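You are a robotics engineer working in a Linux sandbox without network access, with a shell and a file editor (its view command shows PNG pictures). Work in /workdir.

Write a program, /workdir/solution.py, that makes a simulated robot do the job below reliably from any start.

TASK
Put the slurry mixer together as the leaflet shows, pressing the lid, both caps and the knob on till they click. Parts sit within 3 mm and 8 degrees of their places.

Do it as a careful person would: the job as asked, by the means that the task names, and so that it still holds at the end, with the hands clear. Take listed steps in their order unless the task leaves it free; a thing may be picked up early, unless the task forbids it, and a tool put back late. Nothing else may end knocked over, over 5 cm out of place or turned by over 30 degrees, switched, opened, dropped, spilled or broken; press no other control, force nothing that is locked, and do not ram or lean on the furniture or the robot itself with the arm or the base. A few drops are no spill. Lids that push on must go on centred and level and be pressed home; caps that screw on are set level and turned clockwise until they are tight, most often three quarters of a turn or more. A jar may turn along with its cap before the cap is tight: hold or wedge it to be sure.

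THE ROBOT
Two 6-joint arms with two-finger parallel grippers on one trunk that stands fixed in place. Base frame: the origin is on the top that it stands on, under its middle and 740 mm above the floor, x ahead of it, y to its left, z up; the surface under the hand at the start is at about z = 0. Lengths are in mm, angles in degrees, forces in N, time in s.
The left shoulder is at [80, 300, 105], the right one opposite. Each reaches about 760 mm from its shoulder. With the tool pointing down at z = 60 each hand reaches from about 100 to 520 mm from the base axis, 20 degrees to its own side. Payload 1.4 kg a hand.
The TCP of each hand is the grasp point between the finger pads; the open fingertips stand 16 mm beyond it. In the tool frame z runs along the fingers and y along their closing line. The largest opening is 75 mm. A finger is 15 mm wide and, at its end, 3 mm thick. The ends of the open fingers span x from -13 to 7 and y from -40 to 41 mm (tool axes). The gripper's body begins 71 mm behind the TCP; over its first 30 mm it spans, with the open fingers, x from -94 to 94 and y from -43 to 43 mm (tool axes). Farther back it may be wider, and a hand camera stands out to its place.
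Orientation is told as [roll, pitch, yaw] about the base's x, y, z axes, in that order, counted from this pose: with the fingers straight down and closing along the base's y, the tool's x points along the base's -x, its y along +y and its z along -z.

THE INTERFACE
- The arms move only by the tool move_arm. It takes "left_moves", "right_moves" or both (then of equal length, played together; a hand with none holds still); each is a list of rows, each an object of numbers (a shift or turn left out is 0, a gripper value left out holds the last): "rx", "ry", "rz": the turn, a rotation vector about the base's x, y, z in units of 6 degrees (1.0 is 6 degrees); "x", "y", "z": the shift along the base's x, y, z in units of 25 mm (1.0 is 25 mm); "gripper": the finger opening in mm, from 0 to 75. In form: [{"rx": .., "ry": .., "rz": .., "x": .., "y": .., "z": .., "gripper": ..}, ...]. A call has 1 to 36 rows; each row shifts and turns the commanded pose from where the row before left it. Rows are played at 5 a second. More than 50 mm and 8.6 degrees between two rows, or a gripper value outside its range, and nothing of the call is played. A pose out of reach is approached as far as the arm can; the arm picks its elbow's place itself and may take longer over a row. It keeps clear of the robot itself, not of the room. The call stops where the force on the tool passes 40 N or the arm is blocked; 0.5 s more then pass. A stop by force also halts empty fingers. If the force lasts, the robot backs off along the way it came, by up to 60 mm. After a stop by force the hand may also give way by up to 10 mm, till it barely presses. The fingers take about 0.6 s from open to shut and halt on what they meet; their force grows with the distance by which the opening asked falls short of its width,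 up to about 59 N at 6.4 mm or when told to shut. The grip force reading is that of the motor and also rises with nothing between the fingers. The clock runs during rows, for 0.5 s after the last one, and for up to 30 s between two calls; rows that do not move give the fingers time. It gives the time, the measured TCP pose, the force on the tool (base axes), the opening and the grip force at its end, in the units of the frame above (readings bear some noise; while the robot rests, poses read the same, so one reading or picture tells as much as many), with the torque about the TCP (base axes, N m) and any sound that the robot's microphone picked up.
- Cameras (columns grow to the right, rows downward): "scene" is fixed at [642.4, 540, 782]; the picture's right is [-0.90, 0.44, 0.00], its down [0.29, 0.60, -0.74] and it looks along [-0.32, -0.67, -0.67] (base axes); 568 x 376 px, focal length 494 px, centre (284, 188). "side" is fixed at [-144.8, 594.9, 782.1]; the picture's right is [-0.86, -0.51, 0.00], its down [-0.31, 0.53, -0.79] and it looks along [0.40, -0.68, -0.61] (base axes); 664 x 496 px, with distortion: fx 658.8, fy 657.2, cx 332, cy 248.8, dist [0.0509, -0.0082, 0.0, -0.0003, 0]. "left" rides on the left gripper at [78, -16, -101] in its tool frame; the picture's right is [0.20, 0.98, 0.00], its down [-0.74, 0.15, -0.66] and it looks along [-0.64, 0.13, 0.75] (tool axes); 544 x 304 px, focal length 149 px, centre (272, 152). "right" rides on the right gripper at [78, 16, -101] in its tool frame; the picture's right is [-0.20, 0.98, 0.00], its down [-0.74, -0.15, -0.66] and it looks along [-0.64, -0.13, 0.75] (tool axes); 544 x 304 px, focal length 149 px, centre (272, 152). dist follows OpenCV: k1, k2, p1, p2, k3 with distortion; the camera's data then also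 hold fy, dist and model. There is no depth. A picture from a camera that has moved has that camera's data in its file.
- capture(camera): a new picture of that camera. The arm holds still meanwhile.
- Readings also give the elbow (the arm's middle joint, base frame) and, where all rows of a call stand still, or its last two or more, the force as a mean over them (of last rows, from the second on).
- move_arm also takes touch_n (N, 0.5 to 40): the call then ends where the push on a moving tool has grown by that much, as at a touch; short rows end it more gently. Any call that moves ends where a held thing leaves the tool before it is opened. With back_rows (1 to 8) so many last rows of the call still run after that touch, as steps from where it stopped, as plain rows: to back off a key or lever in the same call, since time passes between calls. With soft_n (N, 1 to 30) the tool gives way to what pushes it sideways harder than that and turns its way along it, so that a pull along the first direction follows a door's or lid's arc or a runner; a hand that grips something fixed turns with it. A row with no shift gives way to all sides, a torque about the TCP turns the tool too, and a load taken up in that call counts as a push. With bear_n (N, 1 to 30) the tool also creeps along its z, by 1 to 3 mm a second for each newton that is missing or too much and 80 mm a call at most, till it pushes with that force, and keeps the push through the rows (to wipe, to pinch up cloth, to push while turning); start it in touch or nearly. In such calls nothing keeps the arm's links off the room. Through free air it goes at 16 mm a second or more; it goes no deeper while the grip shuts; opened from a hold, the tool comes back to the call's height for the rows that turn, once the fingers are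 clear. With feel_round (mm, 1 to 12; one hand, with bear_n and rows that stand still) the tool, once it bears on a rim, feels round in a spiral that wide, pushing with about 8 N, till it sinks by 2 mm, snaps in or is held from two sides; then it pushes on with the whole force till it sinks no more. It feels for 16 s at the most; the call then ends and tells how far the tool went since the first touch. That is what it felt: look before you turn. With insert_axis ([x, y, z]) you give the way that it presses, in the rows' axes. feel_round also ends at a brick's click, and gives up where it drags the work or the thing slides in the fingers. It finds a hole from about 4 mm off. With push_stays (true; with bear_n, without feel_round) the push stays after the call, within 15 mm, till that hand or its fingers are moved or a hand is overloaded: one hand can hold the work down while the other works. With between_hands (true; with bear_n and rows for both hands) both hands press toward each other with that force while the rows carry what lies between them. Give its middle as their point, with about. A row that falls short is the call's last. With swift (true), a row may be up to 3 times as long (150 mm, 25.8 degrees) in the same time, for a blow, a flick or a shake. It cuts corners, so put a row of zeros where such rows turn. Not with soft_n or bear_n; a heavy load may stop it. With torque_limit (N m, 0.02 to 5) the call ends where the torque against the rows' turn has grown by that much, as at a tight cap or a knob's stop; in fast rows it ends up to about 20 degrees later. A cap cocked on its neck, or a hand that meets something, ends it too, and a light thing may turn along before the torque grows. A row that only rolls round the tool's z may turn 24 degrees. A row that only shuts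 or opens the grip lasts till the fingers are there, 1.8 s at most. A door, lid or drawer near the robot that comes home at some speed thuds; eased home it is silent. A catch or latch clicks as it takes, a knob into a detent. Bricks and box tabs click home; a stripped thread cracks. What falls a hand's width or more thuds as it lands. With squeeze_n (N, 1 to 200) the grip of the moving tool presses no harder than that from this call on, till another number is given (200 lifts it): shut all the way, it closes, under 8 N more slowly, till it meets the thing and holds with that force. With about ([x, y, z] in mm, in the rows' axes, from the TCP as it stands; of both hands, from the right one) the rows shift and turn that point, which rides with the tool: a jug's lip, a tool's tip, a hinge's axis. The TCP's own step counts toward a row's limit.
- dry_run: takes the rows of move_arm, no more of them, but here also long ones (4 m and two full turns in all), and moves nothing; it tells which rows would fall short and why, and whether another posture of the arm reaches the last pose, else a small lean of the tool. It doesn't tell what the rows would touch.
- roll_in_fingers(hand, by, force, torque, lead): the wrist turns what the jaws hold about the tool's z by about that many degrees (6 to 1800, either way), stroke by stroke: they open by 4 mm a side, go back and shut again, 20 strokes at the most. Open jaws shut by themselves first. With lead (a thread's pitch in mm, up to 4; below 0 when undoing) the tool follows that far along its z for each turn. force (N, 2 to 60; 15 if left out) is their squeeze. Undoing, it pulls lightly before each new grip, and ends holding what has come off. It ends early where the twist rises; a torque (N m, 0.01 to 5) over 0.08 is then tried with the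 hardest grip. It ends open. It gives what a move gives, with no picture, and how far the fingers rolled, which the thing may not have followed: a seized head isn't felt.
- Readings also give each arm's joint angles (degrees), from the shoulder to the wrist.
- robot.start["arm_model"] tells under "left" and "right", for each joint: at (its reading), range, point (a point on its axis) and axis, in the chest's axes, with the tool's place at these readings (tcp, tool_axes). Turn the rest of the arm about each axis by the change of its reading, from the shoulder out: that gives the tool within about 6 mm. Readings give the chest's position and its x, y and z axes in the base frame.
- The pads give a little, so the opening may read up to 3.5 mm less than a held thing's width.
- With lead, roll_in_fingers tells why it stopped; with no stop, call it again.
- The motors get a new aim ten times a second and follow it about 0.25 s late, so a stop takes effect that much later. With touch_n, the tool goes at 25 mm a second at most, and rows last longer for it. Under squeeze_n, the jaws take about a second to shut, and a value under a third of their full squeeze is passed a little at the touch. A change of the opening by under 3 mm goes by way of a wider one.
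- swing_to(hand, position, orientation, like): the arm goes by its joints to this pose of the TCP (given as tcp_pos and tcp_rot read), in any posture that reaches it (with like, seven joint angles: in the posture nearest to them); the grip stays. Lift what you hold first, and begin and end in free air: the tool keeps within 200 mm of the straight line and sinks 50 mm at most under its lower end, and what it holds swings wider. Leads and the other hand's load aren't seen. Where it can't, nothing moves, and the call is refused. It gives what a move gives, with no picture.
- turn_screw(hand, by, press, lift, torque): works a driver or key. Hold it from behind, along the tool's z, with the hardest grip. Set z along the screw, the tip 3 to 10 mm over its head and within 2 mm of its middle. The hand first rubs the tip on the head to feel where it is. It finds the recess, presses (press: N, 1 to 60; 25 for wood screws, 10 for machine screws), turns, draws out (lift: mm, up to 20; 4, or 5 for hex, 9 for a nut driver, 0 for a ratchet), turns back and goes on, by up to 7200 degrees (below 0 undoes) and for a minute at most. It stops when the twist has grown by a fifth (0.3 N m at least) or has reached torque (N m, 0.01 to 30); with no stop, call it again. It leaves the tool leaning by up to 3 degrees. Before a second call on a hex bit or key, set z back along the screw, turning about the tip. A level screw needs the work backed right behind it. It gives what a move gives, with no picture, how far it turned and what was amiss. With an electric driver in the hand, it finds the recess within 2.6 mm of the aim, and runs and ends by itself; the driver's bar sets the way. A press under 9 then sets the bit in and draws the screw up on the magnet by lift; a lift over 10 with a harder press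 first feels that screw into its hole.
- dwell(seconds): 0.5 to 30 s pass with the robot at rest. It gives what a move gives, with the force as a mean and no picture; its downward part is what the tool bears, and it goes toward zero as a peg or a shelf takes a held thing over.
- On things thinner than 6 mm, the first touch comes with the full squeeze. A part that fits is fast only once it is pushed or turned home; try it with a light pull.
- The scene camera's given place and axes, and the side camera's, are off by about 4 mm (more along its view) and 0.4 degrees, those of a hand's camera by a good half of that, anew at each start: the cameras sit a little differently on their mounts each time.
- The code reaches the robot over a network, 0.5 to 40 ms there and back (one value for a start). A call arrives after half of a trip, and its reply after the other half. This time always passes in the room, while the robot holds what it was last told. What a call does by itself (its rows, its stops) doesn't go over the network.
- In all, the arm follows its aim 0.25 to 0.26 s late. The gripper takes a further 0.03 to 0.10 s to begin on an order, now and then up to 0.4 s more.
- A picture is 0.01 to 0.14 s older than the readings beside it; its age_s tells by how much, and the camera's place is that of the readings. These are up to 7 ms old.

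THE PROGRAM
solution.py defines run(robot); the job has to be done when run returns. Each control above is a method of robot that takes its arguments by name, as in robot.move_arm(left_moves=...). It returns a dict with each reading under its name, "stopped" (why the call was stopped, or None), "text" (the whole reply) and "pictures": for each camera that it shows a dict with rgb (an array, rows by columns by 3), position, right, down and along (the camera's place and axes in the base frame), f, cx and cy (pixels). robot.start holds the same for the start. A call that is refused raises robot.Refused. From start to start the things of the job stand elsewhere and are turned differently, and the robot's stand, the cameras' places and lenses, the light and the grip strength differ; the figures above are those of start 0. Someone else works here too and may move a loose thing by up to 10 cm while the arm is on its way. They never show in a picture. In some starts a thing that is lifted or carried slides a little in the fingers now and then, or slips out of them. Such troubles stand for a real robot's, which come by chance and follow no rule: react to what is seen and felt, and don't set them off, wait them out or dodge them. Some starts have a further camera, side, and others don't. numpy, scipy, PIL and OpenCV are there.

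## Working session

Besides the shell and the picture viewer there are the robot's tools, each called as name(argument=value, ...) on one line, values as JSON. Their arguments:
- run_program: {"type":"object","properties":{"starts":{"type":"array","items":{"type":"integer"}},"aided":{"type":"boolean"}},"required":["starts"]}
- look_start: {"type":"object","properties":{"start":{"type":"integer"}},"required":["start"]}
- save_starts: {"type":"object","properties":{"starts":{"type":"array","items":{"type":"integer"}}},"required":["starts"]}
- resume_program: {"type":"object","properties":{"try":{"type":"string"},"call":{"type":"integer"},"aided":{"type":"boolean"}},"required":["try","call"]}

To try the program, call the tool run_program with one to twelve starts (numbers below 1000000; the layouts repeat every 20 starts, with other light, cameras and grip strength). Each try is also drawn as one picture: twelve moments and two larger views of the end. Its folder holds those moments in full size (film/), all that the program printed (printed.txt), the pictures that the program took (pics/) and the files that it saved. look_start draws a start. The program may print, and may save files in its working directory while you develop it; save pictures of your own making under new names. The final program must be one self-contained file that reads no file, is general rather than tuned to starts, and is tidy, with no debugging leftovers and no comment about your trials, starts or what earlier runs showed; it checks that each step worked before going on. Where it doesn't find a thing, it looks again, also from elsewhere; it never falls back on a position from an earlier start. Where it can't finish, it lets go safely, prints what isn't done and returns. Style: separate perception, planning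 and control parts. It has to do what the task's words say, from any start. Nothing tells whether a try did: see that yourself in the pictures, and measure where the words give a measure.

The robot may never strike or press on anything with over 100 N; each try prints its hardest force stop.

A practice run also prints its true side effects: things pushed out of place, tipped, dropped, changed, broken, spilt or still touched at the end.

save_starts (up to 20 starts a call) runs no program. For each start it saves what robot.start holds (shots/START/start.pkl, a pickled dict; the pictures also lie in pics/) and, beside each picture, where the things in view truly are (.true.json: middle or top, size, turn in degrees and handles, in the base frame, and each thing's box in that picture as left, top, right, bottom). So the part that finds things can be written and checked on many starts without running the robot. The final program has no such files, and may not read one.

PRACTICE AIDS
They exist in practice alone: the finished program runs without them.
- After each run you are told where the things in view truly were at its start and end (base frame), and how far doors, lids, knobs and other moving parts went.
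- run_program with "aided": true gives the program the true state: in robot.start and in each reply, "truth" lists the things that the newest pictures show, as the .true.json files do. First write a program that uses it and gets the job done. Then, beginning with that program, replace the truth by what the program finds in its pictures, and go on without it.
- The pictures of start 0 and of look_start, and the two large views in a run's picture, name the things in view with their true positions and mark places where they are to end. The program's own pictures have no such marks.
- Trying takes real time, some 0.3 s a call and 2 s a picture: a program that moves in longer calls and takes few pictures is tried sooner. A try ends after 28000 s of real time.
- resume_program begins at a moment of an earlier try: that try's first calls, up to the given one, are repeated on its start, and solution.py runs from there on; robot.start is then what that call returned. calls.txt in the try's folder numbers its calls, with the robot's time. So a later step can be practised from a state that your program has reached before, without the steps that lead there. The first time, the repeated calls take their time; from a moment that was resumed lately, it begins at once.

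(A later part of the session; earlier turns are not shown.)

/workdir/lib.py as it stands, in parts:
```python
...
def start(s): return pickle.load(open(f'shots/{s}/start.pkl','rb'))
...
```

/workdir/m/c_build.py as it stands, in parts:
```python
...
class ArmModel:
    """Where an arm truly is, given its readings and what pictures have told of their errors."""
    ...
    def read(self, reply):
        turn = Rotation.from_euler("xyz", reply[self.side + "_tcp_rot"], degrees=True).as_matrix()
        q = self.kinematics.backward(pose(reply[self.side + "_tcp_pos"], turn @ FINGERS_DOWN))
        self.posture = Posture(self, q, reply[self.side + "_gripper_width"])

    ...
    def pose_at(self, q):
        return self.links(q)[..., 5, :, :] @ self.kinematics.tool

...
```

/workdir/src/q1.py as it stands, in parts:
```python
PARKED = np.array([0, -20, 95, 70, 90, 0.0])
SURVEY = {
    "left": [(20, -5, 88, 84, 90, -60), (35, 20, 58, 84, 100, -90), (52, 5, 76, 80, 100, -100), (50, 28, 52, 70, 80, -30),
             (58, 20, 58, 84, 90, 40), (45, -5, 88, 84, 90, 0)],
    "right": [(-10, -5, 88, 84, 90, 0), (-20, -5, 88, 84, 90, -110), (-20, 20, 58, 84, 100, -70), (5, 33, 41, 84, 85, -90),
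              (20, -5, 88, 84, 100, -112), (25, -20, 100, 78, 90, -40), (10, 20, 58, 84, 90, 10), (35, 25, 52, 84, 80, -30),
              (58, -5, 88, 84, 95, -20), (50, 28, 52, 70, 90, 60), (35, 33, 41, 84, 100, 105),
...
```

View /workdir/start0/pics/000_side.png

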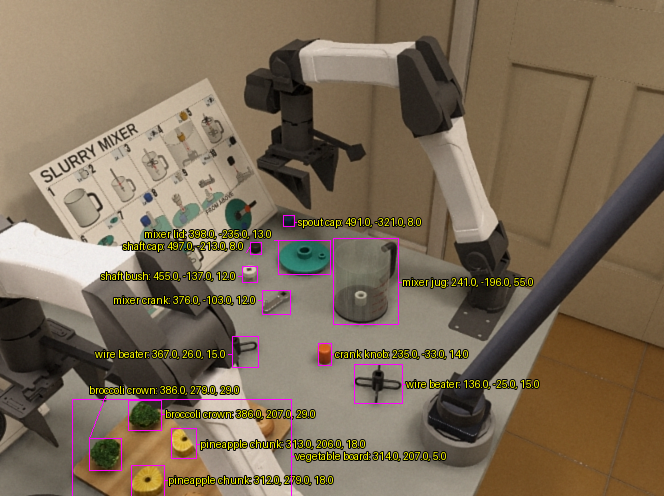

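```bash
cd /workdir && cat t13.py t14.py t15.py; ls runs v; cat runs/009_start8/notes.txt | head -40; python3 - <<'E'
import pickle
L=pickle.load(open('/workdir/runs/009_start8/log.pkl','rb'))
print(L[3][2]['text'])
print(L[0][2]['arm_model']['right'])
E
```

```text
from lib import *
L=pickle.load(open(sys.argv[1]+'/log.pkl','rb'));m=ArmModel(L[0][2],'right');K=m.kinematics
C=K.forward(m.q);B=[];T=[];Q=[]
for name,kw,o in L[1:]:
    if name!='move_arm' or 'right_moves' not in kw: continue
    for r in kw['right_moves']:
        C=pose(C[:3,3]+25*np.array([r[k] for k in 'xyz']),rot([6*r['r'+k] for k in 'xyz'])@C[:3,:3])
    m.read(o);p=K.forward(m.q)[:3,3];ax=np.array([l[:3,:3]@a for l,a in zip(K.links(m.q),K.axes)])
    tau=K.levers(m.q,p)@o['right_ft_force']/1000+ax@o['right_wrist_torque']
    B.append(K.backward(C)-m.q);T.append(-np.degrees(tau/[80,80,80,10,10,10]));Q.append(m.q)
B=np.array(B);T=np.array(T);n=np.arange(len(B))
mont([plot([(n,B[:,j]),(n,T[:,j]),(n,B[:,j]-T[:,j])],(800,300),f'j{j+1} blue believed red torque green diff') for j in range(6)],'v/a.png',2)
from lib import *
L=pickle.load(open(sys.argv[1]+'/log.pkl','rb'))
ims=[]
for dec in (9,3,2):
  m=ArmModel(L[0][2],'right');K=m.kinematics
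  C=K.forward(m.q);B=[];tt=[];t0=0
  for name,kw,o in L[1:]:
    if name!='move_arm' or 'right_moves' not in kw: continue
    for r in kw['right_moves']:
        r={k:round(v,dec) for k,v in r.items()}
        C=pose(C[:3,3]+25*np.array([r[k] for k in 'xyz']),rot([6*r['r'+k] for k in 'xyz'])@C[:3,:3])
    m.read(o);B.append(difference(K.forward(m.q),C));tt.append((len(kw['right_moves']),round(o['time']-t0,1)));t0=o['time']
  B=np.array(B);n=np.arange(len(B))
  ims+=[plot([(n,B[:,j]) for j in J],(800,300),str(dec)) for J in((0,1,2),(3,4,5))]
print(tt[:60])
mont(ims,'v/a.png',2)
from lib import *
import re
L=pickle.load(open(sys.argv[1]+'/log.pkl','rb'));m=ArmModel(L[0][2],'right');K=m.kinematics
C=K.forward(m.q);sel=eval(sys.argv[2])
for i,(name,kw,o) in enumerate(L):
    if name!='move_arm' or 'right_moves' not in kw: continue
    q0=m.q;CC=[]
    for r in kw['right_moves']:
        C=pose(C[:3,3]+25*np.array([r[k] for k in 'xyz']),rot([6*r['r'+k] for k in 'xyz'])@C[:3,:3]);CC.append(C)
    m.read(o)
    if i in sel:
        r=kw['right_moves'][0]
        print(i,'dq',(m.q-q0)[1:4],'lead',(K.backward(CC[-2])-m.q)[1:4],'end',(K.backward(C)-m.q)[1:4],difference(K.forward(m.q),C)[:3],'F',o['right_ft_force'],'row0',25*np.array([r[k] for k in 'xyz']),[l for l in o['text'].split('\n') if not re.match(r'(left|right)_|chest|time|right joints',l)])
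runs:
002_start0
003_start0
003_start1
004_start0
005_start0
005_start13
005_start3
005_start7
006_start9
007_start0
008_start0
008_start5
008_start8
009_start8

v:
D.json
a.png
b.png
c.png
fit0.pkl
fit13.pkl
fit3.pkl
fit7.pkl
o1
o2
poses.pkl
9 260 d32 [ 0.   -0.    0.03 -0.15 -0.18  0.    0.59  0.48  0.03] [0.14 0.05 0.07 0.29 0.09 0.06 1.1  0.68 0.19]
15 260 d16 [ 0.03 -0.02  0.07 -0.4  -0.2  -0.01  1.45  0.57  0.16] [0.08 0.05 0.09 0.17 0.09 0.06 0.94 0.42 0.43]
21 260 f20 [-0.04  0.    0.04 -0.05 -0.21 -0.02  0.13  0.43 -0.16] [0.06 0.07 0.08 0.08 0.17 0.07 0.24 0.46 0.18]
27 260 back [ 0.   -0.02  0.1  -0.57 -0.28  0.    2.03  0.63  0.31] [0.06 0.06 0.14 0.08 0.19 0.04 0.57 0.65 0.55]
33 260 slow [-0.06  0.01  0.03 -0.57 -0.42 -0.01  2.23  0.68  0.75] [0.08 0.07 0.09 0.17 0.12 0.06 0.84 0.35 0.4 ]
36 260 glide [-0.2  -0.25  0.64 -0.29 -0.   -0.  ] [-1.3 -0.8 -2.1]
39 260 glide [-0.16 -0.18  0.22 -0.14  0.02  0.04] [-0.4 -0.7 -0.3]
42 260 glide [-0.11 -0.27  0.06  0.11 -0.   -0.01] [-1.  -0.4  0.7]
45 260 glide [-0.16 -0.36  0.06  0.11 -0.03 -0.06] [-1.1 -0.6  1.1]
48 260 arc [-0.23 -0.09 -0.08  0.12 -0.01 -0.03] [-0.45 -1.03  0.66]
51 260 arc [-0.18 -0.21 -0.04  0.01  0.01  0.02] [-0.21 -0.83  1.09]
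54 260 arc [-0.05 -0.19 -0.01  0.06  0.02  0.04] [-0.45 -0.23  0.79]
57 260 arc [-0.15  0.32 -0.18  0.11  0.02  0.05] [ 0.41 -0.74 -0.53]
65 380 d32 [-0.01 -0.02  0.27 -0.65 -0.19  0.    1.8   0.31 -0.59] [0.09 0.06 0.26 0.3  0.12 0.03 0.73 0.77 1.02]
71 380 d16 [ 0.01 -0.01  0.41 -0.98 -0.13  0.01  2.6   0.22 -0.97] [0.09 0.05 0.11 0.08 0.04 0.05 0.64 0.58 0.57]
77 380 f20 [-0.01 -0.01  0.41 -0.63 -0.1  -0.01  1.08  0.11 -1.41] [0.07 0.05 0.23 0.17 0.11 0.04 0.95 0.56 1.4 ]
83 380 back [ 0.01 -0.    0.22 -1.01 -0.26 -0.01  3.21  0.52  0.35] [0.11 0.05 0.21 0.19 0.27 0.08 0.92 0.33 1.07]
89 380 slow [-0.01 -0.01  0.19 -1.23 -0.31  0.01  3.93  0.5   1.41] [0.08 0.06 0.09 0.24 0.15 0.05 0.68 0.44 0.77]
92 380 glide [-0.13 -0.09  1.21 -1.02 -0.07  0.06] [-0.2 -0.6 -4.9]
95 380 glide [-0.03 -0.2   1.23 -1.03  0.03  0.06] [-0.3 -0.2 -4.3]
98 380 glide [-0.09 -0.05  1.09 -0.94  0.    0.01] [-0.1 -0.6 -4.6]
101 380 glide [ 0.01 -0.15  1.44 -1.19  0.    0.01] [-0.3  0.1 -5.6]
104 380 arc [-0.01 -0.52  0.78 -0.42  0.04  0.08] [-1.51  0.   -0.46]
107 380 arc [-0.13 -0.88  0.88 -0.45  0.03  0.07] [-2.15 -0.7   1.33]
110 380 arc [-0.07 -0.41  0.76 -0.31  0.02  0.03] [-1.81 -0.3  -1.16]
113 380 arc [-0.07  0.12  0.14  0.08 -0.03 -0.07] [-0.74 -0.4  -1.57]
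time: 13.6
left_tcp_pos: [399.9, 291.6, 123.1]
left_tcp_rot: [-1.3, -0.3, 0.4]
left_ft_force: [0.0, 0.4, -0.5]
left_wrist_torque: [0.01, 0.03, 0.04]
left_gripper_width: 75.0
left_finger_force: 0.0
left_joint angles: [0.7, 24.9, 0.0, 74.5, 80.3, 88.8, 1.1]
left_elbow: [191.0, 297.9, 344.1]
right_tcp_pos: [319.4, -323.5, 175.6]
right_tcp_rot: [0.0, -24.1, -5.1]
right_ft_force: [0.4, 0.8, -0.3]
right_wrist_torque: [0.01, -0.02, -0.03]
right_gripper_width: 75.0
right_finger_force: 0.1
right_joint angles: [-5.2, -14.1, 0.0, 106.0, 64.0, 90.0, -0.1]
right_elbow: [16.0, -296.0, 360.9]
right joints allow a turn about the tool's z of: [120.0, -120.0]
chest position: [0.0, 0.1, 105.1]
chest axes: [[1.0, 0.0, 0.0], [0.0, 1.0, 0.0], [0.0, 0.0, 1.0]]
{'at': [0.62, 25.45, 0.0, 73.09, 82.01, 88.87, 1.13], 'range': [[-148.0, 173.0], [-88.0, 118.0], [0.0, 0.0], [2.0, 175.0], [-88.0, 88.0], [2.0, 178.0], [-118.0, 118.0]], 'point': [[60.0, -300.0, -40.9], [80.0, -299.8, 0.0], [80.0, -299.8, 0.0], [193.5, -298.5, 238.4], [444.6, -295.8, 261.3], [483.4, -295.4, 187.0], [443.6, -295.1, 152.0]], 'axis': [[0.0, 0.0, 1.0], [-0.0109, 0.9999, 0.0], [0.0, 0.0, 0.0], [-0.0109, 0.9999, 0.0], [-0.0109, 0.9999, 0.0], [-0.9999, -0.0109, 0.0097], [-0.0099, 0.0197, -0.9998]], 'slides': [False, False, False, False, False, False, False], 'tcp': [398.3, -292.2, 21.5], 'tool_axes': [[-0.9999, 0.0089, 0.0101], [0.0091, 0.9998, 0.0196], [-0.0099, 0.0197, -0.9998]]}
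```

```bash
cd /workdir && python3 t15.py runs/009_start8 "[*range(28,38),*range(86,94)]"; python3 t13.py runs/009_start8
```

```text
28 dq [ 0.09 -0.14 -0.24] lead [-0.15 -0.03  1.7 ] end [-0.15 -0.03  0.55] [-2.31 -0.15 -0.01] F [0.3, -0.2, 0.0] row0 [9.47 6.62 2.85] []
29 dq [-0.02  0.04 -0.53] lead [-0.03 -0.22  1.84] end [-0.03 -0.22  0.69] [-2.15 -0.27  0.3 ] F [0.0, 0.8, 0.8] row0 [11.54  6.63  4.99] []
30 dq [-0.08  0.13 -0.64] lead [ 0.03 -0.3   1.49] end [ 0.03 -0.3   0.34] [-0.38 -0.18  1.01] F [2.2, 0.6, 2.0] row0 [13.15  6.35  5.56] []
31 dq [ 0.02  0.07 -0.69] lead [-0.08 -0.24  1.73] end [-0.08 -0.24  0.58] [-1.67  0.05  0.74] F [1.7, -0.3, 1.8] row0 [10.54  6.57  4.7 ] []
32 dq [ 0.07  0.05 -0.4 ] lead [-0.12 -0.22  2.  ] end [-0.12 -0.22  0.85] [-2.84 -0.35  0.38] F [1.6, 0.7, 1.0] row0 [9.62 6.4  4.18] []
33 dq [-0.04  0.04 -0.29] lead [-0.01 -0.21  1.86] end [-0.01 -0.21  0.71] [-2.18 -0.97  0.01] F [2.4, -0.4, 2.2] row0 [10.82  5.38  4.52] []
34 dq [ 0.94 -3.93 12.07] lead [ 0.87 -2.02  1.7 ] end [-0.27 -0.92  0.51] [0.39 0.75 5.48] F [-0.2, -1.1, -0.5] row0 [-1.12 -0.58  0.53] []
35 dq [-1.51  3.58 -2.77] lead [-0.49 -0.2  -0.53] end [ 0.65 -1.45  0.76] [2.43 0.66 4.27] F [-0.5, 0.3, -1.5] row0 [-0.25 -1.9  -4.7 ] []
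36 dq [-0.53  2.46 -1.83] lead [-0.94  0.26 -0.83] end [ 0.19 -1.    0.45] [1.78 0.81 4.08] F [1.7, 0.9, 2.3] row0 [-2.13 -0.64 -3.32] []
37 dq [ 1.5  -5.73  4.43] lead [ 1.41 -2.7   2.1 ] end [ 0.27 -1.58  0.87] [1.63 0.55 6.32] F [0.7, -1.1, 0.4] row0 [-0.77 -1.85  1.37] []
86 dq [-0.11  0.3  -1.39] lead [ 0.42 -1.78  3.34] end [ 0.42 -1.78  2.19] [-1.54  0.7   3.83] F [1.3, -0.3, 0.8] row0 [12.86  7.04  7.04] []
87 dq [ 0.01  0.27 -1.59] lead [ 0.3  -1.75  3.15] end [ 0.3  -1.75  2.  ] [-1.03  0.65  4.94] F [0.7, -1.7, 0.3] row0 [14.    6.47  8.07] []
88 dq [-0.05  0.15 -1.71] lead [ 0.36 -1.63  3.33] end [ 0.36 -1.63  2.18] [-2.    0.1   3.21] F [2.2, 0.1, 0.5] row0 [13.1   5.8   7.01] []
89 dq [ 0.06  0.24 -0.99] lead [ 0.25 -1.72  3.21] end [ 0.25 -1.72  2.06] [-1.27  1.18  4.78] F [0.8, 0.4, 0.2] row0 [11.74  7.15  7.68] []
90 dq [  0.77 -11.49  29.01] lead [ 2.01 -4.07  3.09] end [ 0.83 -2.96  1.91] [2.45 1.5  8.5 ] F [-2.7, 0.3, -2.9] row0 [ 0.43 -1.91 -2.96] []
91 dq [-0.19  3.37 -2.77] lead [-0.16 -1.65  0.57] end [ 0.39 -2.75  1.75] [ 2.41  1.48 10.47] F [2.5, -0.4, 0.2] row0 [ 0.21 -1.59 -5.24] []
92 dq [-0.35  3.14 -2.69] lead [-0.79 -1.58  0.59] end [ 0.4  -2.69  1.77] [ 2.61  1.47 10.12] F [0.3, 0.5, 0.1] row0 [-0.34 -0.58 -2.88] []
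93 dq [ 0.58 -6.64  5.66] lead [ 1.97 -3.93  2.89] end [ 0.79 -2.82  1.71] [2.85 2.1  8.2 ] F [-0.8, -0.4, 0.4] row0 [ 0.35  1.13 -4.38] []
```

View /workdir/v/a.png

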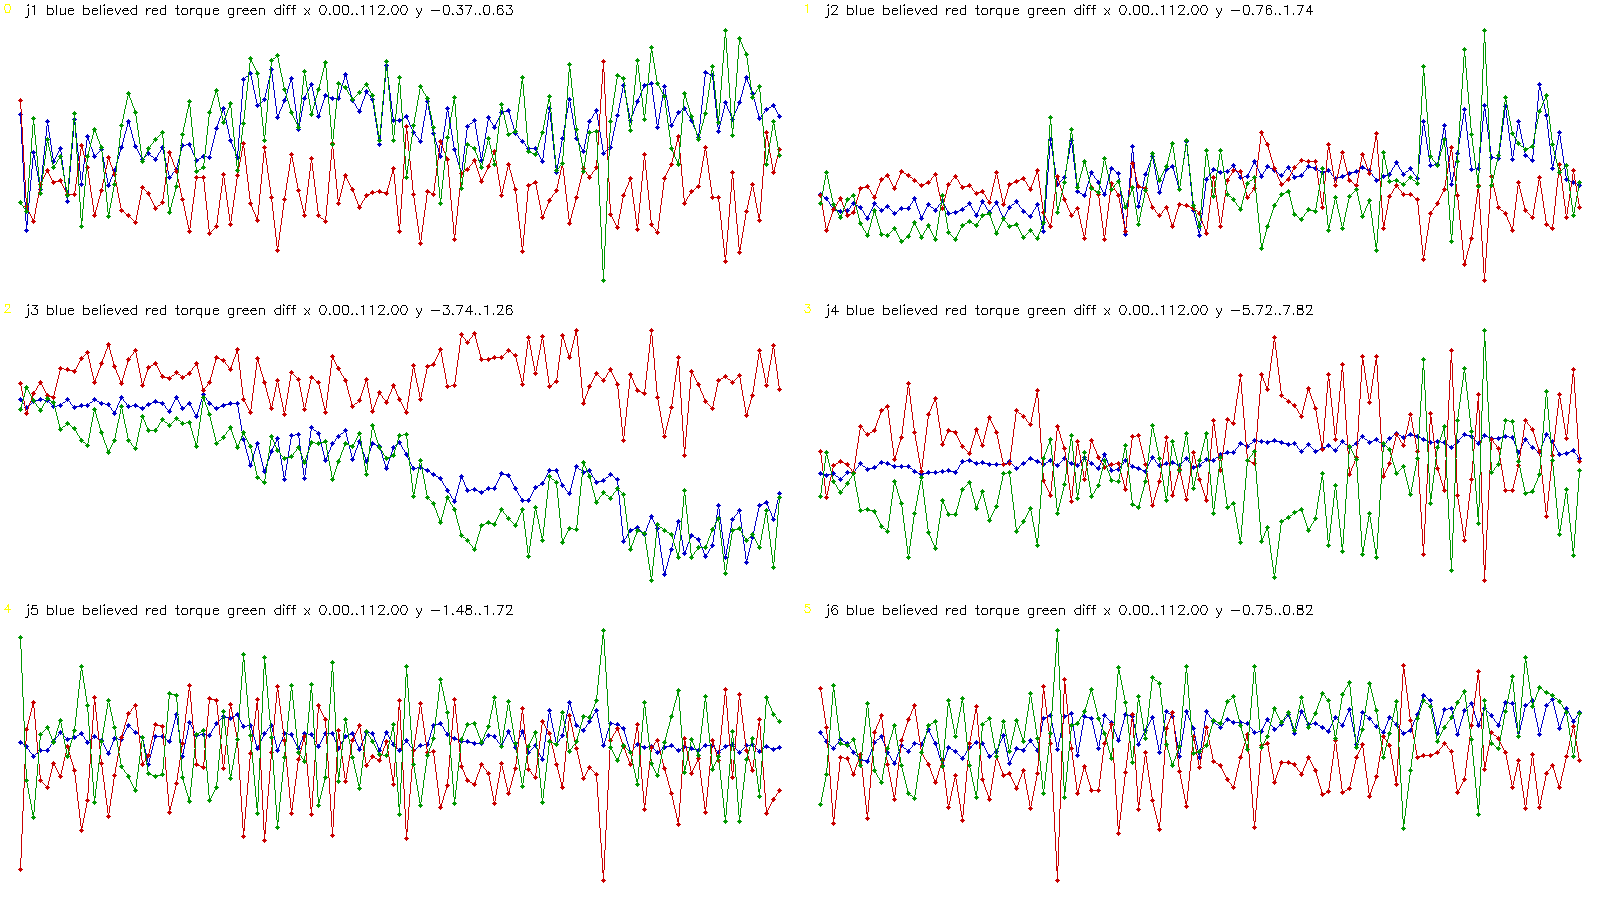

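```bash
cd /workdir && cat > t16.py <<'E'
from lib import *
exec(open('src/q1.py').read())
S=start(0)
for h in SURVEY:
    m=ArmModel(S,h)
    for q in SURVEY[h]+[PARKED]:
        T=m.pose_at(np.array(q,float));print(h,q,T[:3,3].round(),(T@m.mount)[:3,3].round())
E
python3 t16.py; grep -rh -i "sound\|click\|thud" runs/*/printed.txt | sort | uniq -c | head; cat runs/009_start8/calls.txt | head -5; ls runs/009_start8 pics | head -30
```

```text
left (20, -5, 88, 84, 90, -60) [322. 245. 218.] [273. 326. 305.]
left (35, 20, 58, 84, 100, -90) [436. 125. 244.] [429. 202. 346.]
left (52, 5, 76, 80, 100, -100) [337.  62. 250.] [360. 130. 356.]
left (50, 28, 52, 70, 80, -30) [352. -59. 211.] [311.  54. 256.]
left (58, 20, 58, 84, 90, 40) [237. -37. 224.] [143.  -4. 304.]
left (45, -5, 88, 84, 90, 0) [232. 127. 213.] [151. 185. 294.]
left [  0. -20.  95.  70.  90.   0.] [313. 300. 252.] [191. 284. 290.]
right (-10, -5, 88, 84, 90, 0) [ 300. -342.  213.] [ 207. -309.  294.]
right (-20, -5, 88, 84, 90, -110) [ 329. -442.  227.] [ 291. -512.  327.]
right (-20, 20, 58, 84, 100, -70) [ 407. -500.  239.] [ 321. -521.  331.]
right (5, 33, 41, 84, 85, -90) [ 535. -288.  226.] [ 492. -378.  307.]
right (20, -5, 88, 84, 100, -112) [ 366. -262.  236.] [ 375. -322.  349.]
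right (25, -20, 100, 78, 90, -40) [ 271. -233.  219.] [ 194. -310.  287.]
right (10, 20, 58, 84, 90, 10) [ 424. -228.  221.] [ 319. -217.  294.]
right (35, 25, 52, 84, 80, -30) [383. -65. 217.] [ 323. -158.  282.]
right (58, -5, 88, 84, 95, -20) [ 215. -107.  216.] [ 165. -192.  297.]
right (50, 28, 52, 70, 90, 60) [337.  89. 221.] [233.  82. 296.]
right (35, 33, 41, 84, 100, 105) [450. -11. 229.] [401.  60. 323.]
right (55, 10, 70, 84, 80, 112) [219.  48. 249.] [187.  85. 368.]
right (25, -5, 88, 84, 80, 112) [ 304. -110.  236.] [300. -60. 354.]
right [  0. -20.  95.  70.  90.   0.] [ 313. -300.  252.] [ 191. -284.  290.]
1 3.2 s move_arm
2 6.3 s move_arm
3 13.6 s move_arm
4 21.0 s move_arm
5 28.3 s move_arm
pics:

runs/009_start8:
calls.txt
film
film.png
log.pkl
notes.txt
pics
printed.txt
solution.py
```

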